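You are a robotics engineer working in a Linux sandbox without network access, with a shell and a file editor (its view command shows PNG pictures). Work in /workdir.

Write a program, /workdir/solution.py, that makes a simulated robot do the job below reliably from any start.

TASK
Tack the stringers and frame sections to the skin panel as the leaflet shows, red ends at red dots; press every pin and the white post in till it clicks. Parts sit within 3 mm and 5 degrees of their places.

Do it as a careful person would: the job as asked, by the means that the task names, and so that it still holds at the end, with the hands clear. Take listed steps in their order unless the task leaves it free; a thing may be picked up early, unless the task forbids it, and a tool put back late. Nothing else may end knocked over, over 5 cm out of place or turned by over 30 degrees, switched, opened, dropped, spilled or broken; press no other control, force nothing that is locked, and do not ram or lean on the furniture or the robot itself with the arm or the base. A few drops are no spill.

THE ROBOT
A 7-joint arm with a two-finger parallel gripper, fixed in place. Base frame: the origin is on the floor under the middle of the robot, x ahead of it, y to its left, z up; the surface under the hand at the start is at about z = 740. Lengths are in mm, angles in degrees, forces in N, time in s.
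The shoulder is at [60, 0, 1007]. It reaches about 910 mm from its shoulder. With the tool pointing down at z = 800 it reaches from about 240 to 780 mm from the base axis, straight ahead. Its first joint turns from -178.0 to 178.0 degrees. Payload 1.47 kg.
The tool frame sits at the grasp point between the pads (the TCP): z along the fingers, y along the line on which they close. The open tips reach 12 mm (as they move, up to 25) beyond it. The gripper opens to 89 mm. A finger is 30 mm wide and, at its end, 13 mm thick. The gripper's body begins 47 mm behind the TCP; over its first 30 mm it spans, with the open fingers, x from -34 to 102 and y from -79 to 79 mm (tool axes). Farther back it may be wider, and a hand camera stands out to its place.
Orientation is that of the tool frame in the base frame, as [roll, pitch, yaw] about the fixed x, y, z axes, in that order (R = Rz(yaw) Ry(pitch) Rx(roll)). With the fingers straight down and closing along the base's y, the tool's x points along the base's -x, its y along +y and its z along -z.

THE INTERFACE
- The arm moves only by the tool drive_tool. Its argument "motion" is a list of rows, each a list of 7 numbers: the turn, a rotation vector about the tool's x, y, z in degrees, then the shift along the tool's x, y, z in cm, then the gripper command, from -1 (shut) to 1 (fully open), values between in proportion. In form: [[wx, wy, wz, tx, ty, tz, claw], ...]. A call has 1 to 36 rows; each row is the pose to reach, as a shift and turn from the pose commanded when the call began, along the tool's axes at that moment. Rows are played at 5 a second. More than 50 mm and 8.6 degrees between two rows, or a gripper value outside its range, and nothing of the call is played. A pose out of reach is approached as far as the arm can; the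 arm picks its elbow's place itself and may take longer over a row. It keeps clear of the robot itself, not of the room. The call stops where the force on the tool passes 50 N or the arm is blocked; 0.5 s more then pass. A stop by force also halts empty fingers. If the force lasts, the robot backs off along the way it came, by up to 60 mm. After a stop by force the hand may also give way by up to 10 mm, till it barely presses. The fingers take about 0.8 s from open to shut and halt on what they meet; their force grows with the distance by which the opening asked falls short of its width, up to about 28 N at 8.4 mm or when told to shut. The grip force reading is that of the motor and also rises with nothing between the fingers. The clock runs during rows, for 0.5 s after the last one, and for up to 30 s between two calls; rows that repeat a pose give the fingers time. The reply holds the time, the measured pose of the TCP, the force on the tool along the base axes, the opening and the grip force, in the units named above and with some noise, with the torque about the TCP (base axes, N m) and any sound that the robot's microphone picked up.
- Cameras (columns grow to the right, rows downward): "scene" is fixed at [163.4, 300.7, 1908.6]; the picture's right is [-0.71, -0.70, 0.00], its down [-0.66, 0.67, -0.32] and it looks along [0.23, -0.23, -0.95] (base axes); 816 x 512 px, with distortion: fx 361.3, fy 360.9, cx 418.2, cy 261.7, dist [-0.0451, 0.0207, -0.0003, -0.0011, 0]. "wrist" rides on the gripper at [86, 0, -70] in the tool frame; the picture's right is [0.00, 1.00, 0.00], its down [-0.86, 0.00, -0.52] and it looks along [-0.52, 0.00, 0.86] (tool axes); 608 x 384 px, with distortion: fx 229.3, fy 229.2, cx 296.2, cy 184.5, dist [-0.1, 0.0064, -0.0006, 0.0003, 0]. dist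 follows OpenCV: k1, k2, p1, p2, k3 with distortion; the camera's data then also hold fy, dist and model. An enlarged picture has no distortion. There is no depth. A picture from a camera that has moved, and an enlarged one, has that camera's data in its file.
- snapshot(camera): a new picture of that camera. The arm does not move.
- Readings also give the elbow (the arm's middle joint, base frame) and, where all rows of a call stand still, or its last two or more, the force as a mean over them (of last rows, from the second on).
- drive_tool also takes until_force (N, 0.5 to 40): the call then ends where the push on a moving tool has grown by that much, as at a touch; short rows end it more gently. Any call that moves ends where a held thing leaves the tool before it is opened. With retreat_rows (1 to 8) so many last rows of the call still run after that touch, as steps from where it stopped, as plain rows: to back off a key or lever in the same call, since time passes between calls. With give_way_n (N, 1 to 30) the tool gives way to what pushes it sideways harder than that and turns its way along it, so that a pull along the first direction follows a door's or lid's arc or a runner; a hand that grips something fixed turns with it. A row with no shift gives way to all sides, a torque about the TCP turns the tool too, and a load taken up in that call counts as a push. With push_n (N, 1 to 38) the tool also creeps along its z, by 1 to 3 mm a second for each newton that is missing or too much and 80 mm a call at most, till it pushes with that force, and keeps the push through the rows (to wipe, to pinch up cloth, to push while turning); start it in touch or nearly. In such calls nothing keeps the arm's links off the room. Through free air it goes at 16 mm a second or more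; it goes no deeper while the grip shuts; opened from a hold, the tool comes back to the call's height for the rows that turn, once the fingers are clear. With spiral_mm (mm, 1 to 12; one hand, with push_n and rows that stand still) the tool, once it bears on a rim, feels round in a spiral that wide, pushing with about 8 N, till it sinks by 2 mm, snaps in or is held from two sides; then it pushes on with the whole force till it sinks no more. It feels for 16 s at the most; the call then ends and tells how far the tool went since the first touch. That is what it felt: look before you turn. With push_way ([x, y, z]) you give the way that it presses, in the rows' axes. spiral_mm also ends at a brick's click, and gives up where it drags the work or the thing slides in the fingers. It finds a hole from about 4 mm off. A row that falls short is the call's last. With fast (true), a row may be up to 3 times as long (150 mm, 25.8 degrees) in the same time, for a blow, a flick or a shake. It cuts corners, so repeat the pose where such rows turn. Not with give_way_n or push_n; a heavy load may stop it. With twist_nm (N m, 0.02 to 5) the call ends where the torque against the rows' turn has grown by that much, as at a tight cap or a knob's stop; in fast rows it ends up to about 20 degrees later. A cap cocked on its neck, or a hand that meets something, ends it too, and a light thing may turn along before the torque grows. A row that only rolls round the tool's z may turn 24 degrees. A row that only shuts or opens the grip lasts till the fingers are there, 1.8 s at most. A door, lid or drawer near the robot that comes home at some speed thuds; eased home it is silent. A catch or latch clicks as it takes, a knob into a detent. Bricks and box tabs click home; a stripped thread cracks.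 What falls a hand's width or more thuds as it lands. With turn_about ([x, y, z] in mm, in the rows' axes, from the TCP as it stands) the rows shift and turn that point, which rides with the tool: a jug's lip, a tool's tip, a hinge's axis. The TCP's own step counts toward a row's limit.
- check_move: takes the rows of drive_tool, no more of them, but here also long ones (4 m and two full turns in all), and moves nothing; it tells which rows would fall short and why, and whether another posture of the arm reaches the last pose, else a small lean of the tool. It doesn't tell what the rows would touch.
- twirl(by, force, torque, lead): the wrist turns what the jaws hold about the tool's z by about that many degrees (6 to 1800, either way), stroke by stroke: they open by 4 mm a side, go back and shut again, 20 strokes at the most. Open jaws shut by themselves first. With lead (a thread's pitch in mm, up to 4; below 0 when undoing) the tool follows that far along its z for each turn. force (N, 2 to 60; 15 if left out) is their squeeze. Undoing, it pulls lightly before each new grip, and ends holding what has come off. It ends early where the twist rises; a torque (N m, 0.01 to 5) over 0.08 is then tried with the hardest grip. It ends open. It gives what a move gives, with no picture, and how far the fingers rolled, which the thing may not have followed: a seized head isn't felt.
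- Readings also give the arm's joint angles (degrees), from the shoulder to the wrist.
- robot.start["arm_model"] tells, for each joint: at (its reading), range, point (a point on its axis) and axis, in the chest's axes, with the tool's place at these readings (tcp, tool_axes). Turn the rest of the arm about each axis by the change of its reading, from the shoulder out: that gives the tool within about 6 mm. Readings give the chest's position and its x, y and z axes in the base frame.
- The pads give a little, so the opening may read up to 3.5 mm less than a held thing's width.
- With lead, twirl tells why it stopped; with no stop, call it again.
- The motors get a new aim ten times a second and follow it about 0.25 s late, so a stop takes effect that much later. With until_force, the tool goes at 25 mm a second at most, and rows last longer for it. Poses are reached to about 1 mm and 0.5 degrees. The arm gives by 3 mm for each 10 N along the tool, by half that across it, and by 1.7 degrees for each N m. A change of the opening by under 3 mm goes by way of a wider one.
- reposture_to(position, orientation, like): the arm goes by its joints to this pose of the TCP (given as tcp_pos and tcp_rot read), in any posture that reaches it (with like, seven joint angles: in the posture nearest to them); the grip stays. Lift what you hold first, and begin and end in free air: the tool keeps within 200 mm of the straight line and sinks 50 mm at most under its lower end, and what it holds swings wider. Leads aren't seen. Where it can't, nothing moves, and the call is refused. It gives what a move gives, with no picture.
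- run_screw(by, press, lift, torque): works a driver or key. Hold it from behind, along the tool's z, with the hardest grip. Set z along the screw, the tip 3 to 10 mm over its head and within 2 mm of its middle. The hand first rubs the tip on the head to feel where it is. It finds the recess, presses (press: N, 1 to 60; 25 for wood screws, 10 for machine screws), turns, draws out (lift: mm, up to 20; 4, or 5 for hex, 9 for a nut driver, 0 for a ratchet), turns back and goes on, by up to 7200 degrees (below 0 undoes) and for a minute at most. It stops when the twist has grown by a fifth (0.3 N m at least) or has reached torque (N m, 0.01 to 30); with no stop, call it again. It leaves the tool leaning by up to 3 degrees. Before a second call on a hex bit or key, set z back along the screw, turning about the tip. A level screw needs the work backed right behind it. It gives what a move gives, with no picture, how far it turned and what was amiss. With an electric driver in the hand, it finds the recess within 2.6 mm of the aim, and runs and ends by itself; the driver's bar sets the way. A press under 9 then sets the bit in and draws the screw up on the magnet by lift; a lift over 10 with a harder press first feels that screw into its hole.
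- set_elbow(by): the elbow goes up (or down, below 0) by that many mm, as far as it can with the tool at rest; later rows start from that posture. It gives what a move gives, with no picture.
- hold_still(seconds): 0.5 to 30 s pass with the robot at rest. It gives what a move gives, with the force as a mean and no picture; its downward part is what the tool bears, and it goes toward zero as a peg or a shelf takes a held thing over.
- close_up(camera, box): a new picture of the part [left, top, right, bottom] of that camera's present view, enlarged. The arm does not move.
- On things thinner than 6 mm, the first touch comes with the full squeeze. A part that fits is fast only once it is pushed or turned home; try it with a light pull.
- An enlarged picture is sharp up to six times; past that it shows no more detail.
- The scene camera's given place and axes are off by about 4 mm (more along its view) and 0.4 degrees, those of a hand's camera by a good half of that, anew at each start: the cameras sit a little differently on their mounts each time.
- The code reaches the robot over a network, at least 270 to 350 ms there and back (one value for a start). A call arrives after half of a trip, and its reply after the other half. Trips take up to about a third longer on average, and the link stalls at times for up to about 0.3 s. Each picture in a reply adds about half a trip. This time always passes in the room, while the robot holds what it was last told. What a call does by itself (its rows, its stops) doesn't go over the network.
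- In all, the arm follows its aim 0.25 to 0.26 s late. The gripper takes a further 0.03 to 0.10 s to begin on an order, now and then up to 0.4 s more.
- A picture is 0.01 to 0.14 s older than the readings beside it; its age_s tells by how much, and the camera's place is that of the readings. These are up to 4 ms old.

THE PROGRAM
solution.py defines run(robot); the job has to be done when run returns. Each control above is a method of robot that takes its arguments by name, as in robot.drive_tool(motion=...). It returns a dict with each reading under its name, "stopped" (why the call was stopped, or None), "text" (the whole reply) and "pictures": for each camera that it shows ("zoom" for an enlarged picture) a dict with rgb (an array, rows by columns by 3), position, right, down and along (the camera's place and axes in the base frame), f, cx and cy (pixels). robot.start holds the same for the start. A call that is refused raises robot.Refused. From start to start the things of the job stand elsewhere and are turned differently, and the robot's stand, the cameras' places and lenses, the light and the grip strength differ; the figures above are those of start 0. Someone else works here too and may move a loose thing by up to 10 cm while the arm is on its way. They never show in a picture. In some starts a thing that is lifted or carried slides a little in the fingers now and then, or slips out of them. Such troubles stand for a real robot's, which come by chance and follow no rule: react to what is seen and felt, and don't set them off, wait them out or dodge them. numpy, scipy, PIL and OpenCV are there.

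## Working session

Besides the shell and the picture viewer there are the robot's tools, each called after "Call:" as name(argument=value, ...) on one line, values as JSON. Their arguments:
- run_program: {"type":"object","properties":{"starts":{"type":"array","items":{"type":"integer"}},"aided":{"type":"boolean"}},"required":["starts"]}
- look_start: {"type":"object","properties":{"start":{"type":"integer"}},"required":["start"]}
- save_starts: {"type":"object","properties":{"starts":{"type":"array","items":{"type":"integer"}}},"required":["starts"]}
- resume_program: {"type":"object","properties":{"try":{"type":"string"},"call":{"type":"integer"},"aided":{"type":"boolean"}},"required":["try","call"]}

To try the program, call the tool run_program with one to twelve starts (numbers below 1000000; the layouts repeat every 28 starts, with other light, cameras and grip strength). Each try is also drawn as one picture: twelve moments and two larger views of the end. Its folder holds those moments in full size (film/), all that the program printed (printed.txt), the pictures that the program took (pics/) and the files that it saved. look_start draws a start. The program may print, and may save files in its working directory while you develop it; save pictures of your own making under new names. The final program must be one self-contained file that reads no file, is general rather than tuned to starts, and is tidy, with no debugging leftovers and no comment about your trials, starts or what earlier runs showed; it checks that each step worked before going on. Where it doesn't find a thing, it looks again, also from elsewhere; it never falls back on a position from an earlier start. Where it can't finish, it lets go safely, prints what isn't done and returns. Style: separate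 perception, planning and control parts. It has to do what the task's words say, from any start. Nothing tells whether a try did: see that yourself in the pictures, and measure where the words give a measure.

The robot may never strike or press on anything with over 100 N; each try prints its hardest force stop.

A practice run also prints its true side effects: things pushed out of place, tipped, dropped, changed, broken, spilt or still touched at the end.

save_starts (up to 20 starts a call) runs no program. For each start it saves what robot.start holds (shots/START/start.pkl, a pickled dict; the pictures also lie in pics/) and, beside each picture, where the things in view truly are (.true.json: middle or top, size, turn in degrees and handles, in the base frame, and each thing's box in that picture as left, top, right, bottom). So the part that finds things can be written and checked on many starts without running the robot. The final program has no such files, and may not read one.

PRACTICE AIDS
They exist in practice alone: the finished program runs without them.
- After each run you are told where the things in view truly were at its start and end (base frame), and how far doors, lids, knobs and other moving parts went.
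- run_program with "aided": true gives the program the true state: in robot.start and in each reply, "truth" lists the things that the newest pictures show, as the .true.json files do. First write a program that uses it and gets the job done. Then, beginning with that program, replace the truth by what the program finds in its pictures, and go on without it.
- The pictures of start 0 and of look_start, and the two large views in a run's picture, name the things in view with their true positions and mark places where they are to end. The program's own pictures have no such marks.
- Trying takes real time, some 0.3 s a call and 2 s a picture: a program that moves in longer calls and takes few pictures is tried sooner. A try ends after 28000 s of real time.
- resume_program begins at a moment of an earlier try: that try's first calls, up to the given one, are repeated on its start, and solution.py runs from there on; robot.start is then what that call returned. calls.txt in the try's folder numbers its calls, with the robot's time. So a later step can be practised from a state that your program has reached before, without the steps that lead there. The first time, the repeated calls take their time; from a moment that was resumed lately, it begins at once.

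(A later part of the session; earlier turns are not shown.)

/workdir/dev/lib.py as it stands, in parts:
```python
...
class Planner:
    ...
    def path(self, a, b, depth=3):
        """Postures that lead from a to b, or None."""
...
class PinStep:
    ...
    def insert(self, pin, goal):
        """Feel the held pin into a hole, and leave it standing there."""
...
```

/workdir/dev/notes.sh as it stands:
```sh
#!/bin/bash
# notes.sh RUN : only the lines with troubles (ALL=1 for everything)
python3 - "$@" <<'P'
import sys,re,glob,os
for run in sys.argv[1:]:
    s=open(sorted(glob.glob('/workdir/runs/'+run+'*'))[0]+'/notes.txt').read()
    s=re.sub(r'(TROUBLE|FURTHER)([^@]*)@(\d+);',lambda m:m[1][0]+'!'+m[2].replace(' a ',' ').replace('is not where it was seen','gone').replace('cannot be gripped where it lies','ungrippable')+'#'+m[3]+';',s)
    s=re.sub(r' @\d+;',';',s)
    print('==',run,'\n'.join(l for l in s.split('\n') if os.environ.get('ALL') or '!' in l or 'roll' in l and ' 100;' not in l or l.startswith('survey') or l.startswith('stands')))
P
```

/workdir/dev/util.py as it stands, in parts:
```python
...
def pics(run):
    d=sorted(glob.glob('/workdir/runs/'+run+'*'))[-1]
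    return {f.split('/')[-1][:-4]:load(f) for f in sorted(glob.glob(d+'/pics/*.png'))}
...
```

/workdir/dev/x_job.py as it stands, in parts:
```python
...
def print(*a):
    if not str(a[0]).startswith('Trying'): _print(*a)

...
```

View /workdir/pics/a.png

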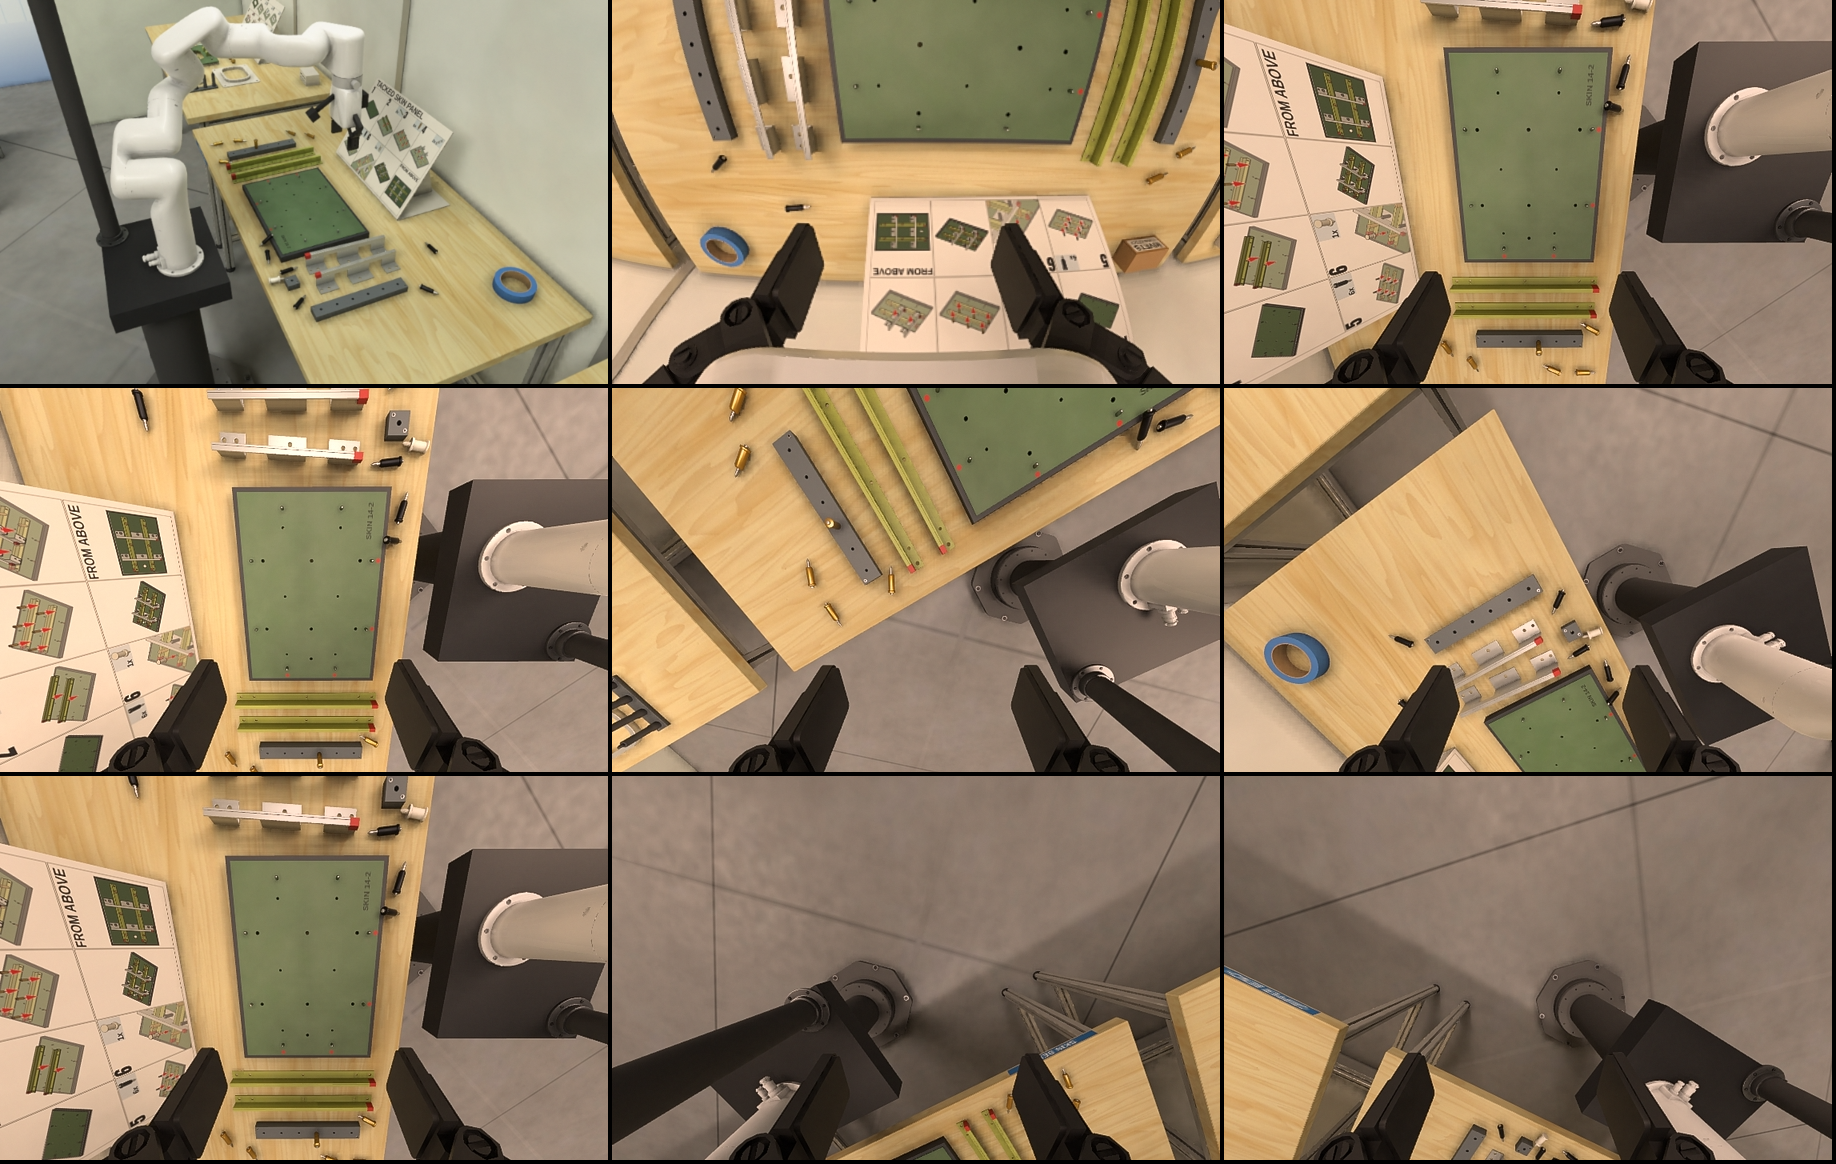

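```bash
cd /workdir && python3 - <<'E'
import sys; sys.path.insert(0,'dev')
from util import *
P=pics('051_start15')
p=P['006_zoom']['rgb'].astype(float); print(p.shape)
for name,(x,y) in dict(panel=(300,100),panel2=(320,220),table=(150,30),leaf=(120,300),floor=(480,320),arm=(580,120),stringer=(300,288)).items():
    print(name,p[y-2:y+3,x-2:x+3].mean((0,1)).round())
E
cat src/30_study.py src/32_bars.py src/33_toppled.py
```

```text
(384, 608, 3)
panel [125. 128.  89.]
panel2 [111. 113.  79.]
table [227. 180. 119.]
leaf [221. 189. 160.]
floor [155. 134. 118.]
arm [181. 154. 127.]
stringer [113. 102.  42.]
# ======================================================================================
# Perception: what each pixel is likely to show
# ======================================================================================

STEEL, PAPER = "steel", "paper"


def ramp(value, low, high):
    return np.clip((value - low) / (high - low), 0, 1).astype(np.float32)


def tones(rgb):
    """Lightness, redness and yellowness on a log scale."""
    r, g, b = np.moveaxis(np.log(rgb + 6), -1, 0)
    return np.stack([(r + g + b) / 3, r - g, g - b], -1)


def first_hits(view, solids, floor):
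    """For each pixel, the nearest point of the solids or the floor, and that solid's index."""
    rows, columns = view.rgb.shape[:2]
    rays = view.rays(np.mgrid[0.5:columns:2, 0.5:rows:2].T).astype(np.float32)
    reach = (floor - view.camera.p[2]) / np.minimum(rays[..., 2], -1e-3)
    which = np.full(reach.shape, -1.0, np.float32)
    for index, solid in enumerate(solids):
        near, far = 0.0, reach
        for axis, start, half in zip(solid.pose.R.T, solid.pose.local(view.camera.p), solid.half):
            rate = rays @ axis.astype(np.float32) + 1e-9
            a, b = float(-half - start) / rate, float(half - start) / rate
            near, far = np.maximum(near, np.minimum(a, b)), np.minimum(far, np.maximum(a, b))
        hit = (near > 0) & (near < far)
        reach[hit], which[hit] = near[hit], index
    points = (view.camera.p + rays * reach[..., None]).astype(np.float32)
    return tuple(cv2.resize(image, (columns, rows), interpolation=cv2.INTER_NEAREST)
                 for image in (points, which))


class Study:
    """A view read against what is known of the bench.

    `likeness` holds, for each material, a picture from 0 (not it) to 1 (it), with NaN
    where the hand or a known thing of that colour is in the way. `relief` is the height
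    of the known surface in each pixel.
    """

    def __init__(self, view, bench, ignore=()):
        self.view = view
        bars = [bar for bar in bench.bars(placed=False) if bar not in ignore]
        known = ([t for t in bench.things if t.placed and t not in ignore]
                 + [bar for bar in bars if bar.score > ROUGH_SCORE])
        vague = view.cover([box((-15 - bar.kind.half_length, 15 + bar.kind.half_length), (-35, 75),
                                (0, 45)).at(bar.pose).corners()
                            for bar in bars if bar.kind is FRAME and bar not in known])
        fixed = [s.at(bench.panel) for s in RACKS + [PANEL_BASE, bench.leaflet]
                 + SURROUNDINGS[:2]]
        plates = [(s, t.kind) for t in known if isinstance(t.kind, BarKind) for s in t.solids]
        self.ground = Obstacles(fixed, bench.top)
        points, which = first_hits(view, fixed + [s for s, _ in plates], bench.top)
        x, y, z = np.moveaxis(bench.panel.local(points), -1, 0)
        self.scale = view.scale(points)
        self.pixels_per_mm = min(float(np.median(self.scale)), 6.0)

        hand = view.hand_mask()
        on_bench = ((BENCH_X[0] < x) & (x < BENCH_X[1]) & (BENCH_Y[0] < y) & (y < BENCH_Y[1]))
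        wood = (which < 0) & on_bench
        skin = (which == len(RACKS)) & (abs(x) < SKIN_HALF[0]) & (abs(y) < SKIN_HALF[1])
        fixture = (which >= 0) & (which <= len(RACKS))
        rack_top = fixture & (which < len(RACKS)) & (z > RACK_Z - 1)
        stringers = np.isin(which - len(fixed),
                            [i for i, (_, kind) in enumerate(plates) if kind is STRINGER])
        on_bar = which >= len(fixed)
        self.foreign = hand | self.grown(~(wood | fixture | on_bar))
        certain = on_bar | (which <= len(RACKS) + (bench.leaflet is not LEAFLET_ZONE))
        self.relief = cv2.dilate(np.where(certain, points[..., 2], -1e3).astype(np.float32),
                                 disc(2 * self.pixels_per_mm))
        self.relief[hand] = 1e4

        self.tone = tones(cv2.GaussianBlur(view.rgb, (0, 0), 0.7))
        bare = wood & ~hand
        unclipped = bare & (view.rgb[..., 0] < 243)
        if unclipped.mean() > 0.08:
            bench.wood[1:] = np.median(self.tone[unclipped][::7, 1:], 0)
        if bare.mean() > 0.15:
            bench.wood[0] = np.median(self.tone[bare][::7, 0])
        plain = ~self.grown(~wood & ~skin)
        self.likeness = self.materials(self.tone - bench.wood, plain, ~self.grown(~fixture))
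        work = skin | (on_bar & (abs(x) < SKIN_HALF[0]) & (abs(y) < SKIN_HALF[1]))
        for material, image in self.materials_on_work(self.tone - bench.wood).items():
            self.likeness[material][work] = image[work]

        frames = self.grown(on_bar & ~(work & stringers))
        look_alike = {GOLD: self.foreign, BLACK: self.grown(~(wood | work | rack_top)),
                      POST: self.foreign | frames | vague, STEEL: self.grown(~(wood | work)) | frames,
                      STRINGER: self.foreign | self.grown(stringers),
                      FRAME: self.grown(~(wood | skin | stringers))}
        for material, mask in look_alike.items():
            set_pins = view.cover([s.corners() for t in known for s in t.solids
                                   if isinstance(t.kind, PinKind) and material in (t.kind, STEEL)],
                                  2 * self.pixels_per_mm)
            image = self.likeness[material]
            image[hand | ((mask | set_pins) & (image > 0.15))] = np.nan

    def redness(self):
        """A picture that is 1 well within red patches and falls to -1 at 12 mm from them."""
        red = is_red(self.view.rgb).astype(np.uint8)
        depth = (cv2.distanceTransform(red, cv2.DIST_L2, 3)
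                 - cv2.distanceTransform(1 - red, cv2.DIST_L2, 3)) / self.scale
        return np.interp(depth, (-12, 0, 6), (-1, 0.4, 1)).astype(np.float32)

    def grown(self, mask):
        return cv2.dilate(mask.astype(np.uint8), disc(2 * self.pixels_per_mm)) > 0

    def materials(self, tone, plain, unlike_wood):
        """Likeness pictures from the tones, which are taken against the wood's."""
        light, red, yellow = np.moveaxis(tone, -1, 0)
        not_green = np.maximum(ramp(red, -0.23, -0.16), ramp(-light, 1.4, 1.7))
        grey = ramp(-yellow, 0.05, 0.17) * ramp(-abs(red + 0.06), -0.16, -0.1)
        sooty = ramp(-light, 0.55, 1.05) * ramp(-yellow, -0.03, 0.1) * not_green
        brass = np.where(unlike_wood, ramp(yellow, -0.15, 0.05) * ramp(red, -0.09, -0.02),
                         ramp(yellow, 0.12, 0.42) * ramp(red, -0.04, 0.03))
        gleam = (cv2.morphologyEx(brass, cv2.MORPH_CLOSE, disc(3.8 * self.pixels_per_mm))
                 * ramp(light, -0.45, -0.25))
        return {GOLD: np.maximum(brass, gleam),
                BLACK: (ramp(-light, 0.35, 0.8) * not_green
                        * cv2.dilate(sooty, disc(2 * self.pixels_per_mm))),
                POST: grey * ramp(light + 0.45 * plain, -0.25, -0.05),
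                STEEL: grey * ramp(light, -0.8, -0.5),
                PAPER: grey * ramp(light, -0.35, -0.15),
                STRINGER: ramp(yellow, 0.03, 0.11) * ramp(-red, 0.02, 0.07) * not_green,
                FRAME: grey * ramp(light, -1.2, -0.85)}

    def materials_on_work(self, tone):
        """Likeness pictures against the skin and the bars on it, where shade is deep and tinted.

        Black goes beyond 1, so that a black pin still stands out from its own shadow.
        """
        light, red, yellow = np.moveaxis(tone, -1, 0)
        pale = ramp(0.6 * red - 0.8 * yellow, -0.01, 0.08) * ramp(light, -1.2, -0.8)
        thin = cv2.morphologyEx(light.astype(np.float32), cv2.MORPH_TOPHAT, disc(4 * self.pixels_per_mm))
        return {BLACK: 4 * ramp(-light - 3 * yellow, 1.55, 3.2), POST: pale,
                STEEL: np.maximum(pale, ramp(thin, 0.15, 0.45) * ramp(light, -1.7, -1.3)
                                  * ramp(-yellow, -0.15, -0.05))}

    def shows(self, points):
        """Whether each point is in the picture and not hidden by anything known."""
        return self.view.sample(self.relief, points, 1e4) < points[..., 2] + 3

    def frames(self, thing):
        """Whether all of a thing is within the picture and most of it is clear of the hand."""
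        relief = self.view.sample(self.relief, thing.corners)
        return not np.isnan(relief).any() and (relief < 1e3).mean() > 0.8

    def shows_well(self, thing):
        return self.frames(thing) and self.shows(thing.corners + 2 * UP).mean() > 0.65


def average_likeness(studies, material, points, least):
    """Mean likeness over the last axis of some points, counting those that can be seen."""
    total, count = 0.0, 0
    for study in studies:
        pixels = study.view.project(points)
        values = study.view.read(study.likeness[material], pixels)
        seen = (study.view.read(study.relief, pixels, 1e4) < points[..., 2] + 3) & ~np.isnan(values)
        total, count = total + np.where(seen, np.minimum(values, 1), 0).sum(-1), count + seen.sum(-1)
    return total / np.maximum(count, least)


def find_leaflet(studies, panel):
    """The leaflet's solid in the panel frame, from where its white lower margin is."""
    half = LEAFLET_HALF_WIDTH
    edge = np.linspace(-half + 4, half - 4, 12)
    on = LEAFLET_SLOPE([(0, y, 4) for y in edge] + [(0, s * (half - 4), z) for s in (1, -1)
                                                    for z in (6, 12, 18)])
    off = np.array([(-5, y, 0) for y in edge] + [(x, s * (half + 6), 0) for s in (1, -1)
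                                                 for x in (0, 3, 6)])
    x, y, angle = (a.ravel() for a in np.meshgrid(
        np.arange(222, 280, 4), np.arange(-110, 111, 4), np.arange(-4.5, 4.6, 1.5) * DEG))
    middles = np.c_[x, y, np.full(len(x), BENCH_Z)][:, None]
    white = [average_likeness(studies, PAPER, panel(middles + points @ rot_z(-angle)), 12)
             for points in (on, off)]
    fit = white[0] - white[1]
    if fit.max() < 0.5:
        return LEAFLET_ZONE
    best = fit > fit.max() - 0.02
    return LEAFLET.at(Pose(middles[best, 0].mean(0), rot_z(angle[best].mean())))
# ======================================================================================
# Perception: stringers and frame sections
# ======================================================================================

def bar_holes(studies, kind, pose, search):
    """(nominal, seen) pairs, in the bar's own frame, of its holes that the studies show."""
    pairs = []
    for study, (x, radius) in itertools.product(studies, kind.holes):
        hole = pose @ Pose([x, 0, kind.flange])
        if study.shows(hole.p[None])[0]:
            seen = find_hole(study.view, hole, radius, search, 0.4 * study.likeness[kind])
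            if seen is not None:
                pairs.append(([x, 0], pose.local(seen)[:2]))
    return np.array(pairs).reshape(-1, 2, 2)


def fit_bar(studies, kind, pose):
    """Refine a bar's pose on its holes. Returns it and the number of holes that agree."""
    agreeing = 0
    for search in (7, 3):
        nominal, seen = bar_holes(studies, kind, pose, search).transpose(1, 0, 2)
        if len(nominal) < 2 or np.ptp(nominal[:, 0]) < 80:
            return pose, 0

        def errors(x):
            return (nominal + x[:2] + nominal[:, ::-1] * x[2] / 100 - seen).ravel()
        x = least_squares(errors, np.zeros(3), loss="soft_l1", f_scale=0.3).x
        pose = pose.nudged([x[0], x[1], 0, 0, 0, x[2] / 100])
        agreeing = len(set(nominal[abs(errors(x)).reshape(-1, 2).max(1) < 1.2, 0]))
    return pose, agreeing


def fit_upright_bar(studies, bench, bar):
    """A bar's pose if all studies agree that it stands on its flange about there, else None."""
    flat = Pose([*bar.pose.p[:2], bench.level_under(bar.pose.p)], rot_z(bearing(bar.pose.axis)))
    pose, holes = fit_bar(studies[:1], bar.kind, flat)
    nominal, seen = bar_holes(studies[1:], bar.kind, pose, 3).transpose(1, 0, 2)
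    if holes < 3 or (abs(seen - nominal).max(1) < 1.5).sum() < 3:
        return None
    return fit_bar(studies, bar.kind, pose)[0]


def bar_from_cap(studies, kind, cap):
    """The pose in which a bar runs from its red cap, and how much of its top is seen there."""
    angles, aside = (a.ravel() for a in np.meshgrid(np.arange(0, 360, 0.5) * DEG, [-3, 0, 3]))
    along = np.linspace(20, 2 * kind.half_length - 12, 30)
    lines = ((cap + aside[:, None] * heading(angles + np.pi / 2))[:, None]
             + along[:, None] * heading(angles)[:, None])
    support = average_likeness(studies, kind, lines, 12)
    top = angles[support.argmax()]
    best = (support > support.max() - 0.05) & (abs(wrap(angles - top)) < 12 * DEG)
    rough = top + wrap(angles[best] - top).mean()
    return Pose(cap - rot_z(rough) @ kind.cap, rot_z(rough)), support.max()


def red_caps(study, bench):
    """Middle pixels of the red patches that are about as large as a bar's red end."""
    view = study.view
    dots = view.cover([level_grid(bench.panel @ Pose(dot), (-3, 3), (-3, 3), 6).reshape(-1, 3)
                       for dot in RED_DOTS], 2 * study.pixels_per_mm)
    for rows, columns in blobs(is_red(view.rgb) & ~study.foreign & ~dots):
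        middle = np.array([columns.mean(), rows.mean()])
        if 50 < len(rows) / view.scale(view.on_level(middle, bench.top + 30)) ** 2 < 700:
            yield middle


def upright_bar(studies, bench, view, pixel):
    """The bar that stands on its flange with its red end at a pixel of a view, or None."""
    best, most = None, 2
    for kind, level in itertools.product((STRINGER, FRAME), (bench.top, bench.panel.p[2])):
        cap = view.on_level(pixel, level + kind.height - 2) + 2 * UP
        pose, support = bar_from_cap(studies, kind, cap)
        if support < 0.6 or bench.level_under(pose.p) != level:
            continue
        for swing in (0, 2, -2):
            swung = Pose(cap) @ Pose(R=rot_z(swing * DEG)) @ Pose(-cap) @ pose
            fitted, holes = fit_bar(studies, kind, swung)
            if holes > most:
                best, most = Thing(kind, fitted), holes
            if holes >= 4:
                break
    return best


def fallen_bar(studies, bench, view, pixel):
    """Roughly where a bar lies, any way up, with its red end at a pixel of a view, or None."""
    level = bench.level_under(view.on_level(pixel, bench.top + 30))
    cap = view.on_level(pixel, level + 20)
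    own = [study for study in studies if study.view is view]
    options = [Thing(kind, *bar_from_cap(own, kind, cap)) for kind in (STRINGER, FRAME)
               if len(bench.of(kind)) < len(kind.places)]
    best = max(options, key=lambda bar: bar.score, default=None)
    if best is None or best.score < 0.6:
        return None
    return Thing(best.kind, best.pose.raised(level - best.pose.p[2]), ROUGH_SCORE)


def note_bars(studies, bench):
    """Bring the bench's bars up to date with studies in which the loose ones are ignored."""
    for study, bar in itertools.product(studies, bench.bars(placed=False)):
        cap = bar.pose(bar.kind.cap)[None]
        if study.shows(cap)[0] and study.view.sample(study.redness, cap)[0] < 0:
            bench.forget(bar)

    def explains(bar, view, pixel):
        cap = bar.pose(bar.kind.cap - [(0, 0, 0), (4, 0, 10)])
        slack = 30 if bar.score == ROUGH_SCORE else 11
        return (np.linalg.norm(view.project(cap) - pixel, axis=1) < slack * view.scale(cap)).any()
    caps = [(study.view, pixel) for study in studies for pixel in red_caps(study, bench)]
    for finder, (view, pixel) in itertools.product((upright_bar, fallen_bar), caps):
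        if not any(explains(bar, view, pixel) for bar in bench.bars()):
            bar = finder(studies, bench, view, pixel)
            if bar is not None and bench.may_lie(bar):
                bench.things.append(bar)
def bar_rim(kind, eyes):
    """Points along a bar's silhouette and their outward normals, for eyes in its own frame."""
    rims, normals, each = [], [], np.arange(len(eyes))
    for (stations, corners), side in itertools.product(kind.slices, (1, -1)):
        sight = unit(corners - eyes[:, None] * [0, 1, 1])
        outward = side * np.cross([1, 0, 0], sight)
        outermost = (sight * outward[:, :1]).sum(-1).argmax(1)
        rims.append(corners[outermost][:, None] + stations[:, None] * [1, 0, 0])
        normals.append(np.repeat(outward[each, outermost][:, None], len(stations), 1))
    return np.hstack(rims), np.hstack(normals)


def bar_scores(studies, kind, places, axes, band):
    """For each pose, the contrast across its silhouette and how well its cap lies on red.

    A pose that is sunk into the bench or the panel loses by its depth.
    """
    total, count, on_red = 0.0, 0.0, 0.0
    for study in studies:
        view = study.view
        rim, out = bar_rim(kind, ((view.camera.p - places)[:, None] @ axes)[:, 0])
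        both = places[:, None] + np.stack([rim - band * out, rim + band * out]) @ axes.swapaxes(1, 2)
        pixels = view.project(both)
        values, tone = view.read(study.likeness[kind], pixels), view.read(study.tone, pixels, 0.0)
        values[view.read(study.relief, pixels, 1e4) > both[..., 2] + 8] = np.nan
        known = ~np.isnan(values)
        inside, outside = np.nan_to_num(values)
        edge = ramp(np.linalg.norm((tone[0] - tone[1]) * [1, 3, 3], axis=-1), 0.1, 0.5)
        contrast = np.where(known[1], inside - outside, 0.5 * inside)
        total = total + ((0.7 * contrast + 0.3 * edge) * known[0]).sum(1)
        count = count + known[0].sum(1)
        on_red = on_red + view.sample(study.redness, places + axes @ (kind.cap - 5 * UP), 0.0)
    corners = np.vstack([kind.section[:4] + [x * kind.half_length, 0, 0] for x in (-1, 0, 1)])
    sunk = -studies[0].ground.distance(places[:, None] + corners @ axes.swapaxes(1, 2)).min(1)
    return (total / np.maximum(count, 0.6 * rim.shape[1] * len(studies))
            + 0.15 * on_red / len(studies) - 0.03 * np.maximum(sunk - band, 0))


def climb_bar(studies, kind, pose, sizes):
    """Improve a bar's pose by ever smaller random steps. Returns it and its score."""
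    rng, middle = np.random.default_rng(0), np.array([0, kind.web[0], kind.height / 2])
    for size in sizes:
        steps = rng.normal(size=(300, 6)) * size / [1, 1, 1, kind.height / 2, 130, 130]
        axes = pose.R @ turn(steps[:, 3:])
        places = pose(middle + steps[:, :3]) - axes @ middle
        elite = np.argsort(-bar_scores(studies, kind, places, axes, 1 + 0.7 * size))[:12]
        pose = Pose(places[elite].mean(0), Rotation.from_matrix(axes[elite]).mean().as_matrix())
    return pose, bar_scores(studies, kind, pose.p[None], pose.R[None], 1.5)[0]


def cap_point(studies, near):
    """The point near a guess that the studies agree best to be red."""
    grid = near + np.mgrid[-45:46:2.5, -45:46:2.5, -50:51:2.5].reshape(3, -1).T
    redness = sum(study.view.sample(study.redness, grid, 0.0) for study in studies)
    return grid[(redness - np.linalg.norm(grid - near, axis=1) / 200).argmax()]


def fit_fallen_bar(studies, bar):
    """(pose, score) of a bar that may lie any way up, or lean, from several studies."""
    kind = bar.kind
    yaw, pitch, roll = (a.ravel() * DEG for a in np.meshgrid(
        np.arange(-12, 13, 1.2), np.arange(-18, 19, 1.5), np.arange(0, 360, 20)))
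    axes = rot_z(bearing(bar.pose.axis) + yaw) @ rot_y(pitch) @ rot_x(roll)
    places = cap_point(studies, bar.pose(kind.cap)) - axes @ (kind.cap - 5 * UP)
    scores = bar_scores(studies, kind, places, axes, 4)
    seeds = sorted(((scores * (roll == r)).argmax() for r in set(roll)), key=lambda i: -scores[i])
    fits = [climb_bar(studies, kind, Pose(places[i], axes[i]), (3, 2, 1.5, 1)) for i in seeds[:6]]
    pose, _ = max(fits, key=lambda fit: fit[1])
    return climb_bar(studies, kind, pose, (1, 0.8, 0.6, 0.5, 0.4, 0.3))
```

```bash
cd /workdir && cat src/34_pins.py src/60_arm.py
```

```text
# ======================================================================================
# Perception: pins and the post
# ======================================================================================

PLUNGER = 3.0


def pin_rim(kind):
    """Points round a pin's silhouette, one to a row.

    Columns: station along the pin, offset across it, bulge of the end face, the outward
    normal (along, across), the room inside, whether it is steel there, and a weight.
    """
    stations, radii = np.array(kind.outline, float).T
    rows = []
    for side in (1, -1):
        for s in np.r_[kind.head + 1.5, np.linspace(kind.head + 7, kind.shoulder - 1.5, 8)]:
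            rows.append((s, side * np.interp(s, stations, radii), 0, 0, side, 5, 0, 1))
        for s in np.linspace(kind.shoulder + 3, kind.point - 4.5, 3):
            r = np.interp(s, stations, radii)
            rows.append((s, side * r, 0, 0, side, r, kind is not POST, 1))
        for end, s, r in ((-1, kind.head, kind.radius - 0.3),
                          (1, kind.shoulder, np.interp(kind.shoulder - 0.01, stations, radii))):
            for angle in np.radians((25, 45, 62) if end < 0 or kind is POST else (0, 45)):
                rows.append((s, side * r * np.sin(angle), end * r * np.cos(angle),
                             end * 0.95, side * 0.3 * np.sin(angle), 3, 0, 1.2))
        rows.append((kind.head + 3, side * kind.radius, 0, 0, side, 5, 0, 1))
    rows.append((kind.point - 0.7, 0, 0, 1, 0, 5, kind is not POST, 1))
    if kind is not POST:
        rows.append((kind.head - PLUNGER, 0, -2, -1, 0, 1.5, 1, 1.5))
    return np.array(rows, float)


PIN_RIMS = {kind: pin_rim(kind) for kind in PIN_KINDS}


def pin_scores(studies, kind, middles, axes, band):
    """For each pose, the contrast across its silhouette: about 1 where a pin truly is."""
    s, across, bulge, out_along, out_across, room, steel, weight = PIN_RIMS[kind].T
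    total, count = 0.0, 0.0
    for study in studies:
        sight = unit(middles - study.view.camera.p)
        sideways = unit(np.cross(axes, sight))
        lengthwise = np.cross(sight, sideways)
        radial = np.cross(sideways, axes)
        radial *= np.sign((radial * lengthwise).sum(1, keepdims=True))
        rim = middles[:, None] + np.c_[s, across, bulge] @ np.stack([axes, sideways, radial], 1)
        out = np.c_[out_along, out_across] @ np.stack([lengthwise, sideways], 1)
        wide = max(band, 2.4 / study.view.scale(middles[0]))
        both = np.stack([rim - out * np.minimum(wide, room)[:, None], rim + out * wide])
        pixels = study.view.project(both)
        values = np.where(steel > 0, study.view.read(study.likeness[STEEL], pixels),
                          study.view.read(study.likeness[kind], pixels))
        values[study.view.read(study.relief, pixels, 1e4) > both[..., 2] + 5] = np.nan
        known = ~np.isnan(values)
        inside, outside = np.nan_to_num(values)
        contrast = np.where(known[1], np.clip(inside - outside, -1, 1), 0.5 * np.minimum(inside, 1))
        total = total + (contrast * known[0]) @ weight
        count = count + known[0] @ weight
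    return total / np.maximum(count, 0.6 * weight.sum() * len(studies))


def climb(rate, middles, axes, constrain, stages, rng, tries=70):
    """Improve several poses at once by ever smaller random steps. Returns them and their rates."""
    for size, band in stages:
        shifts, swings = rng.normal(size=(2, len(middles), tries, 3)) * size
        shifts[:, 0] = swings[:, 0] = 0
        m, a = constrain((middles[:, None] + shifts).reshape(-1, 3),
                         unit(axes[:, None] + swings / 16).reshape(-1, 3))
        elite = np.argsort(-rate(m, a, band).reshape(-1, tries), 1)[:, :max(3, tries // 20), None]
        middles, axes = (np.take_along_axis(x.reshape(-1, tries, 3), elite, 1).mean(1)
                         for x in (m, a))
        middles, axes = constrain(middles, unit(axes))
    return middles, axes, rate(middles, axes, stages[-1][1])


ROUGH_STAGES = [(3, 3), (2, 2.5), (1.3, 2), (0.8, 1.5)]
FINE_STAGES = [(1, 1.5), (0.7, 1.2), (0.5, 1), (0.3, 0.8), (0.2, 0.8), (0.1, 0.8)]


def fit_pin(rate, kind, middles, axes, constrain, starts=5):
    """The best (pose, score) that can be reached from some guesses, either way round."""
    rng = np.random.default_rng(0)
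    middles, axes = constrain(middles, axes)
    best = np.argsort(-rate(middles, axes, 3.0))[:starts]
    middles, axes, scores = climb(rate, middles[best], axes[best], constrain, ROUGH_STAGES, rng)
    middle, axis = middles[scores.argmax()], axes[scores.argmax()]
    middles = np.array([middle, middle + axis * (kind.head + kind.shoulder)])
    middles, axes, scores = climb(rate, middles, np.array([axis, -axis]), constrain,
                                  ROUGH_STAGES[2:] + FINE_STAGES, rng, 160)
    return pose_along(middles[scores.argmax()], axes[scores.argmax()]), scores.max()


def rate_at_rest(studies, bench, kind):
    """Rates poses by the pictures, less for those that hover or sink into known things."""
    obstacles = bench.obstacles(bench.of(kind, placed=False))
    stations, radii = kind.beads.T
    front = stations > kind.balance

    def rate(middles, axes, band):
        beads = middles[:, None] + stations[:, None] * axes[:, None]
        room = obstacles.distance(beads, 20) - radii
        sunk = np.maximum(-room.min(1) - 1, 0)
        hover = np.maximum(np.maximum(room[:, front].min(1), room[:, ~front].min(1)) - 3, 0)
        return (pin_scores(studies, kind, middles, axes, band) - np.minimum(0.04 * sunk, 0.2)
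                - np.minimum(0.02 * hover, 0.12) * (abs(axes[:, 2]) < 0.99))
    return rate


def lying_on(bench, kind):
    """Constraint for a pin that lies flat."""
    def constrain(middles, axes):
        return kind.lying(np.c_[middles[:, :2], bench.level_under(middles)], axes)
    return constrain


def standing_in_hole(bench, kind):
    """Constraint for a pin that stands in a hole of a rack or of the work, not always home."""
    holes = bench.panel([place.p for place in kind.rack_places + kind.places])

    def constrain(middles, axes):
        nearest = holes[np.linalg.norm(middles[:, None] - holes, axis=2).argmin(1)]
        return (nearest + np.clip(middles - nearest, (-2, -2, 0), (2, 2, 9)),
                np.zeros_like(axes) - UP)
    return constrain


def anywhere_on(bench, kind):
    """Constraint for a pin that may lean or stand: low, but not inside the bench top."""
    def constrain(middles, axes):
        level = np.hypot(axes[:, 0], axes[:, 1])
        lowest = np.max([r * level - s * axes[:, 2] for s, r in kind.outline], 0)
        return np.c_[middles[:, :2], np.clip(middles[:, 2], bench.top + lowest - 0.5,
                                             bench.top + 70)], axes
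    return constrain


def pin_at(studies, bench, kind, pixels):
    """The best (pose, score) of a pin that covers some of these pixels of the last study."""
    rng, view = np.random.default_rng(1), studies[-1].view
    level = bench.level_under(view.on_level(pixels.mean(0), bench.panel.p[2] + 6))
    rate = rate_at_rest(studies, bench, kind)

    def seen_at(heights):
        return view.on_level(pixels[rng.integers(len(pixels), size=len(heights))],
                             level + heights[:, None])

    def guesses(points, slopes):
        axes = unit(heading(rng.uniform(0, 2 * np.pi, len(points))) + np.tan(slopes)[:, None] * UP)
        return points - kind.balance * axes, axes
    best = fit_pin(rate, kind, *guesses(seen_at(np.full(900, 6.0)), np.zeros(900)),
                   lying_on(bench, kind))
    if best[1] > (0.72 if len(studies) == 1 else 0.85):
        return best
    points = seen_at(rng.uniform(5, 45, 4000 * len(studies)))
    points = points[np.argsort(-average_likeness(studies, kind, points[:, None], len(studies) - 0.5))]
    middles, axes = guesses(points[:4000], rng.uniform(-1.57, 1.57, 4000))
    standing = standing_in_hole(bench, kind)
    near = np.linalg.norm(standing(middles, axes)[0] - middles, axis=1) < 10
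    if near.any():
        best = max(best, fit_pin(functools.partial(pin_scores, studies, kind), kind, middles[near],
                                 axes[near], standing), key=lambda fit: fit[1])
    free = fit_pin(rate, kind, np.vstack([middles, best[0].p]), np.vstack([axes, best[0].axis]),
                   anywhere_on(bench, kind), 4 * len(studies) + 1)
    return free if free[1] > best[1] + 0.15 / len(studies) ** 1.3 else best


def find_pins(study, bench, kind):
    """The loose pins of a kind in a study, as Things."""
    view, found, scale = study.view, [], study.pixels_per_mm
    left = ((np.nan_to_num(study.likeness[kind]) > 0.5) & ~study.foreign).astype(np.uint8)
    left = cv2.morphologyEx(left, cv2.MORPH_CLOSE, disc(1.5 * scale))
    for _ in range(14):
        cores = blobs(cv2.distanceTransform(left, cv2.DIST_L2, 3) > 4.3 * study.scale)
        if not cores:
            break
        pixels = np.stack(cores[0][::-1], 1)
        thing = Thing(kind, *pin_at([study], bench, kind, pixels))
        covered = view.cover([s.corners() for s in thing.solids], 1.5 * scale)
        if thing.score > 0.4 and covered[cores[0]].any():
            left[covered] = 0
            if all(np.linalg.norm(other.pose.p - thing.pose.p) > 9 for other in found):
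                found.append(thing)
        else:
            core = np.zeros_like(left)
            core[cores[0]] = 1
            left[cv2.dilate(core, disc(4 * scale)) > 0] = 0
    return found


def pin_body(thing):
    """Points along the axis of a pin's thick part."""
    kind = thing.kind
    return thing.pose([(s, 0, 0) for s in np.linspace(kind.head + 5, kind.shoulder - 5, 9)])


def note_pins(study, bench):
    """Bring the bench's loose pins up to date with what a study shows."""
    def overlap(a, b):
        first, second = (study.view.project(pin_body(pin)) for pin in (a, b))
        apart = np.linalg.norm(first[:, None] - second, axis=2) / study.view.scale(a.pose.p)
        return apart[4, 4] < 10 or (apart.min(1) < 5).mean() > 0.5

    for kind in PIN_KINDS:
        for old in filter(study.shows_well, bench.of(kind, placed=False)):
            sight = unit(study.view.camera.p - old.pose.p)
            if average_likeness([study], kind, pin_body(old) + 6 * sight, 1) < 0.3:
                bench.forget(old)
        if not bench.lacks(kind):
            continue
        for thing in filter(study.frames, find_pins(study, bench, kind)):
            rivals = [old for old in bench.of(kind, placed=False) if overlap(thing, old)]
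            if bench.may_lie(thing) and (study.shows_well(thing) or not rivals):
                bench.forget(*rivals)
                bench.things.append(thing)


def pin_from_sides(studies, bench, thing):
    """(pose, score) of a pin that is about where it is thought to be, from several studies."""
    return pin_at(studies, bench, thing.kind, studies[-1].view.project(pin_body(thing)))


def pin_nearby(study, bench, thing):
    """(pose, score) of a pin in one study, if it is within a few mm of its known pose."""
    kind, pose = thing.kind, thing.pose
    rate = functools.partial(pin_scores, [study], kind)
    if bench.lies_flat(thing):
        middles, axes, scores = climb(rate, pose.p[None], pose.axis[None], lying_on(bench, kind),
                                      ROUGH_STAGES[2:] + FINE_STAGES, np.random.default_rng(0), 160)
        if scores[0] > 0.5:
            return pose.aligned(pose_along(middles[0], axes[0])), scores[0]
    return pose, rate(pose.p[None], pose.axis[None], 1.5)[0]


def edge_field(view, kind, part, step):
    """Direction and strength of the edges about a held pin, whatever their colours.

    Rows run along the pin from 12 mm behind its head; `part` is its pose in the tool frame.
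    Also returns how far each point lies inside the pin's outline.
    """
    along, across = np.meshgrid(np.arange(kind.head - 12, kind.point + 10, step),
                                np.arange(-9.5, 9.51, step), indexing="ij")
    points = part.p + along[..., None] * part.axis + across[..., None] * [0, 1, 0]
    patch = tones(view.sample(view.rgb, view.tool(points), 0.0)) * [1, 2, 2]
    lengthwise, sideways = np.gradient(cv2.GaussianBlur(patch, (0, 0), 0.2 / step), step, axis=(0, 1))
    field = ((lengthwise + 1j * sideways) ** 2).sum(-1)
    field /= abs(field) + 0.06
    depth = np.min([np.interp(along + shift, *np.array(kind.outline).T, 0, 0)
                    for shift in (-4, 0, 4)], 0) - abs(across)
    return np.dstack([field.real, field.imag]).astype(np.float32), depth


def movement_in_hand(before, after, kind, part):
    """How a held pin has moved between two views; in doubt, the least that fits.

    Returns its slide, its swing about its ring, and how well its head and its point match.
    The post is held by both its collars and cannot swing, so its front collar tells all.
    """
    step, along, aside, shifts, matches = 0.1, 50, 20, [], []
    (old, depth), (new, _) = (edge_field(view, kind, part, step) for view in (before, after))
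    old[(depth > 1.2) | (depth < -6)] = 0
    options = np.arange(-along, along + 1) * step
    windows = [(kind.head - 5, kind.head + 4, 45), (kind.shoulder - 4, kind.point + 3, 21)]
    for low, high, margin in [(kind.shoulder - 7, kind.point, 21)] * 2 if kind is POST else windows:
        first, last = (round((s - kind.head + 12) / step) for s in (low, high))
        pattern = old[first:last, margin:-margin]
        area = new[first - along:last + along, margin - aside:aside - margin]
        fit = cv2.matchTemplate(area, pattern, cv2.TM_CCORR).max(1) / (pattern ** 2).sum()
        best = (fit * (1 - 0.06 * abs(options))).argmax()
        shifts.append(options[best])
        matches.append(fit[best])
    sight = unit(part([kind.shoulder, 0, 0]) - before.tool.local(before.camera.p))
    lever = (kind.shoulder - kind.head + 4) / np.tan(angle_between(sight, part.axis))
    return shifts[0], (shifts[1] - shifts[0]) / lever, *matches


def skew_in_hand(view, kind, part):
    """How far a held pin's point stands aside, along the tool's y; it pivots on its ring."""
    step = 0.1
    lengthwise_edges = -edge_field(view, kind, part, step)[0][..., 0]
    stations = np.r_[np.linspace(-12, -5, 8) + kind.shoulder,
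                     np.linspace(kind.shoulder + 3, kind.point - 5, 16)]
    radii = np.interp(stations, *np.array(kind.outline).T)
    options = np.arange(-3.4, 3.41, step)
    middles = options[:, None] * (stations - kind.head) / (kind.point - kind.head)
    rows = np.round((stations - kind.head + 12) / step).astype(int)
    columns = np.round((middles + np.array([radii, -radii])[:, None] + 9.5) / step).astype(int)
    fit = lengthwise_edges[rows, np.clip(columns, 0, lengthwise_edges.shape[1] - 1)].mean((0, 2))
    fit = np.convolve(fit, np.hanning(11) / 5, "same")
    return options[fit.argmax()]
# ======================================================================================
# Control: the arm, the gripper and the hand camera
# ======================================================================================

class Arm:
    """Moves the robot and keeps track of where it has been told to be."""

    def __init__(self, robot):
        self.robot = robot
        self.kin = Kinematics(robot.start)
        self.reading = robot.start
        self.aim = self.pose
        self.opening = self.gap
        self.heard = ""

    @property
    def pose(self):
        angles = Rotation.from_euler("xyz", self.reading["tcp_rot"], degrees=True)
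        return Pose(self.reading["tcp_pos"], angles.as_matrix())

    @property
    def joints(self):
        return np.radians(self.reading["joint angles"])

    @property
    def gap(self):
        return self.reading["finger_gap"]

    def _note(self, reply):
        self.reading = reply
        self.heard += str(reply.get("heard") or "")
        return reply["stopped"]

    def _rows(self, goal, step, opening):
        shift, twist = self.aim.offset(goal)
        count = int(max(np.linalg.norm(shift) / step, np.linalg.norm(twist) / (7 * DEG))) + 1
        count = min(count, 32)
        claw = float(np.clip((opening + 0.3) / 44.4 - 1, -1, 1)) if opening > 0 else -1.0
        return [[*(twist * t / DEG).tolist(), *(shift * t / 10).tolist(), claw]
                for t in np.arange(1, count + 1) / count]

    def slide(self, goal, step=30.0, opening=None, rest=0, **options):
        """Move the tool straight to a pose. Returns why it stopped early, or None."""
        if opening is not None:
            self.opening = opening
        rows = self._rows(goal, step, self.opening)
        stopped = self._note(self.robot.drive_tool(motion=rows + rows[-1:] * rest, **options))
        if "on the row's line" in str(stopped):
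            shift, twist = self.aim.offset(goal)
            share = self.aim.local(self.pose.p) @ shift / max(shift @ shift, 1e-6)
            self.aim = self.aim.nudged(min(share, 1) * np.r_[shift, twist])
        elif stopped or "push_n" in options or "out of reach" in self.reading["text"]:
            self.aim = self.pose
        else:
            self.aim = goal
        return stopped

    def settle(self):
        self._note(self.robot.hold_still(seconds=0.5))

    def grip(self, opening):
        self.slide(self.aim, opening=opening, rest=1)

    def hop(self, q, pose=None):
        """Go by the joints to a posture. Returns False if the robot refuses."""
        pose = pose or self.kin.tool(q)
        try:
            stopped = self._note(self.robot.reposture_to(
                position=pose.p.tolist(), like=np.degrees(q).tolist(),
                orientation=Rotation.from_matrix(pose.R).as_euler("xyz", degrees=True).tolist()))
        except self.robot.Refused:
            return False
        self.aim = self.pose if stopped else pose
        if stopped:
            raise Trouble(f"a move was stopped: {stopped}")
        return True

    def travel(self, planner, pose, q):
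        """Go through free air to a pose and posture. Returns whether the arm got there."""
        path = planner.path(self.joints, q) or []
        refusals = 0
        while path and refusals < 4:
            if abs(path[0] - self.joints).max() > 150 * DEG:
                path.insert(0, (self.joints + path[0]) / 2)
            elif self.hop(path[0], pose if len(path) == 1 else None):
                path.pop(0)
                if not path:
                    return True
            else:
                refusals += 1
                if abs(path[0] - self.joints).max() < 25 * DEG:
                    self.kin.refused.append(path[0])
                    break
                path.insert(0, (self.joints + path[0]) / 2)
        return False


class HandCamera:
    """Takes enlarged pictures with the wrist camera, placed by the tool's own readings."""

    def __init__(self, arm):
        self.arm = arm
        self.lens = arm.robot.start["pictures"]["wrist"]
        self.mount = arm.pose.inverse() @ View(self.lens).camera
        self.correction = Pose()

    def shoot(self, points):
        """A picture just wide enough for these points."""
        self.arm.settle()
        whole = View(self.lens)
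        whole.camera = self.arm.pose @ self.mount
        size = np.array(whole.rgb.shape[1::-1], float)
        seen = np.clip(whole.project(points), 0, size)
        low, high = seen.min(0), seen.max(0)
        half = size / 2 * np.clip(((high - low) / size).max(), 1 / 6, 1)
        middle = np.clip((low + high) / 2, half, size - half)
        corners = np.r_[np.ceil(middle - half), np.floor(middle + half)].astype(int)
        reply = self.arm.robot.close_up(camera="wrist", box=corners.tolist())
        picture = dict(reply["pictures"]["zoom"], position=whole.camera.p)
        return View(picture, self.correction, self.arm.pose, self.arm.gap)
```

```bash
cd /workdir; dev/notes.sh 051_start66 051_start17 051_start69 051_start62 051_start67 051_start84 051_start14 051_start16 051_start64 051_start68 051_start86 | cut -c1-170
```

```text
== 051_start66 survey s2 g6 f2 b6 w1; 
strin 10 235 -22 roll 0.0 pitch 0.0 100; grip 8.8; T! stringer has left the fingers #65; 
survey s2 g6 f2 b6 w2; 
gold  -154 505 -16 85 S 0.0 0.5 26; grip 14.3; T! move was stopped: the held thing left the tool; the commanded pose is now the measured one #260; F! gold pin has left th
black -39 -260 -16 79 D 0.3 1.1 26; grip 13.8; m 0.5 -1.8 42 87; in 5.3 3.5 -0.3; m 0.5 -2.3 41 33; press -0.4 snap; T! white post gone #832; T! white post gone #851; T! 
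survey s0 g0 f0 b0 w5; T! white post gone #1049; T! white post gone #1067; 
white -41 -259 -12 73 D 0.0 2.4 30; grip 17.7; m 0.1 0.0 86 86; in 3.7 3.5 0.3; m 0.1 0.0 19 19; T! white post has moved in the fingers #1126; 
== 051_start17 survey s2 g6 f2 b6 w3; 
gold  -83 262 -16 89 D 0.3 0.9 26; grip 13.8; m 0.3 -1.8 49 79; in 15.5 3.5 1.0; m -0.2 0.4 45 78; in 15.0 3.5 -0.3; m -0.9 2.2 37 72; in 14.6 3.5 -2.0; m -1.2 3.6 36 66;
gold  -80 261 -16 89 D 0.3 1.0 26; grip 14.3; T! move was stopped: the held thing left the tool; the commanded pose is now the measured one #497; F! gold pin has left the
frame 35 -317 -22 roll 0.0 pitch 0.0 100; grip 9.6; T! frame section has left the fingers #579; 
black 40 -504 -16 77 D 0.3 0.4 26; T! black pin gone #699; 
white -81 -478 -12 76 D 0.3 1.2 30; grip 17.8; m 3.7 0.0 60 60; T! white post has moved in the fingers #959; T! white post gone #985; T! white post gone #1004; T! white p
== 051_start69 survey s2 g6 f2 b6 w2; 
strin 10 235 -22 roll 0.0 pitch 0.0 100; grip 8.9; T! move was stopped: the held thing left the tool; the commanded pose is now the measured one #67; F! stringer has left
strin -1 271 2 roll 176.9 pitch -0.7 94; salvage 180.0 0.7 0.3; grip 20.6; 
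strin 203 200 -9 roll -72.7 pitch -0.4 112; salvage -90.0 0.7 1.2; grip 3.0; 
strin 29 562 -10 roll -72.6 pitch -0.1 112; salvage -90.0 0.7 0.3; grip 2.6; 
strin 29 562 -10 roll -72.7 pitch -0.2 112; salvage -90.0 0.7 0.3; grip 2.9; 
strin 30 562 -10 roll -72.6 pitch -0.1 112; salvage -90.0 0.7 0.3; grip 2.9; 
strin 31 562 -10 roll -72.1 pitch -0.0 112; salvage -90.0 0.7 0.3; grip 2.9; 
strin 30 561 -10 roll -72.5 pitch -0.1 112; salvage -90.0 0.7 0.3; grip 2.6; T! stringer does not stand up #238; 
strin 31 561 -10 roll -72.5 pitch -0.0 112; salvage -90.0 0.7 0.3; grip 2.7; 
strin 30 562 -10 roll -72.4 pitch -0.1 112; salvage -90.0 0.7 0.3; grip 2.8; 
strin 30 562 -10 roll -72.2 pitch -0.1 112; salvage -90.0 0.7 0.3; grip 2.5; 
strin 29 561 -10 roll -73.2 pitch -0.1 112; salvage -90.0 0.7 0.3; grip 2.8; 
strin 30 562 -10 roll -72.7 pitch -0.0 112; salvage -90.0 0.7 0.3; grip 2.8; 
strin 29 562 -10 roll -72.6 pitch -0.1 112; salvage -90.0 0.7 0.3; grip 2.8; 
strin 30 561 -10 roll -72.2 pitch -0.1 112; salvage -90.0 0.7 0.3; grip 2.7; T! stringer does not stand up #406; 
strin 30 562 -10 roll -72.4 pitch -0.1 112; salvage -90.0 0.7 0.3; grip 2.6; 
strin 31 562 -10 roll -72.6 pitch -0.1 112; salvage -90.0 0.7 0.3; grip 2.7; 
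strin 30 562 -10 roll -72.4 pitch -0.1 112; salvage -90.0 0.7 0.3; grip 2.8; 
strin 30 562 -10 roll -72.7 pitch -0.1 112; salvage -90.0 0.7 0.3; grip 2.8; 
strin 30 563 -10 roll -72.6 pitch -0.0 112; salvage -90.0 0.7 0.3; grip 2.8; T! stringer has left the fingers #521; 
strin 31 556 -10 roll -73.0 pitch -0.0 112; salvage -90.0 0.7 0.3; grip 2.9; 
strin 31 237 -9 roll -72.6 pitch 0.0 111; rock; 
white -141 -429 -12 78 D 0.0 1.1 23; grip 17.4; m -0.1 0.0 73 73; in 3.7 3.5 0.5; m 0.0 0.0 16 16; T! white post has moved in the fingers #1245; T! white post gone #1272;
== 051_start62 survey s2 g6 f2 b6 w1; 
white -182 -226 -12 83 D 0.0 1.6 30; grip 17.5; m 0.0 0.0 78 78; in 3.9 3.5 -0.3; m 0.0 0.0 17 17; T! white post has moved in the fingers #790; T! white post gone #817; T
white 0 263 -13 78 D 0.3 1.1 30; grip 18.0; m 0.1 0.0 78 78; in 3.5 3.5 1.5; m -5.0 0.0 25 25; T! white post has moved in the fingers #910; 
== 051_start67 survey s2 g6 f2 b6 w3; 
white -144 -212 -13 78 D 0.0 2.7 26; grip 17.5; m 0.2 0.0 72 72; in 4.1 3.5 -0.4; m 0.2 0.0 17 17; T! white post has moved in the fingers #757; T! white post gone #783; T
== 051_start84 survey s2 g6 f2 b6 w1; 
strin 10 235 -22 roll 0.0 pitch 0.0 100; grip 8.6; T! move was stopped: the held thing left the tool; the commanded pose is now the measured one #64; F! stringer has left
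survey s2 g6 f2 b7 w1; T! stringer gone #111; 
strin 40 188 10 roll -77.9 pitch 5.4 111; salvage -90.0 1.0 0.6; grip 3.0; 
strin 31 562 -10 roll -72.0 pitch -0.1 111; rock; 
gold  -163 337 -16 85 D 0.0 1.1 26; grip 14.3; T! gold pin has left the fingers #270; 
gold  -82 480 -16 87 D 0.3 1.1 26; grip 13.7; m 2.5 -1.8 51 80; T! gold pin has moved in the fingers #495; 
== 051_start14 survey s2 g6 f2 b6 w1; 
black 61 -265 -16 77 D 0.0 1.6 26; grip 14.2; T! black pin has left the fingers #711; 
== 051_start16 survey s2 g6 f2 b6 w1; 
strin 11 300 -22 roll 0.0 pitch 0.0 100; T! stringer gone #82; 
black -129 -229 -16 75 D 0.0 1.7 19; grip 14.4; T! move was stopped: the held thing left the tool; the commanded pose is now the measured one #740; F! black pin has left 
== 051_start64 survey s2 g6 f2 b6 w1; 
== 051_start68 survey s2 g6 f2 b6 w3; 
survey s0 g0 f0 b0 w4; 
survey s0 g0 f0 b1 w1; 
== 051_start86 survey s2 g6 f2 b6 w1; 
```

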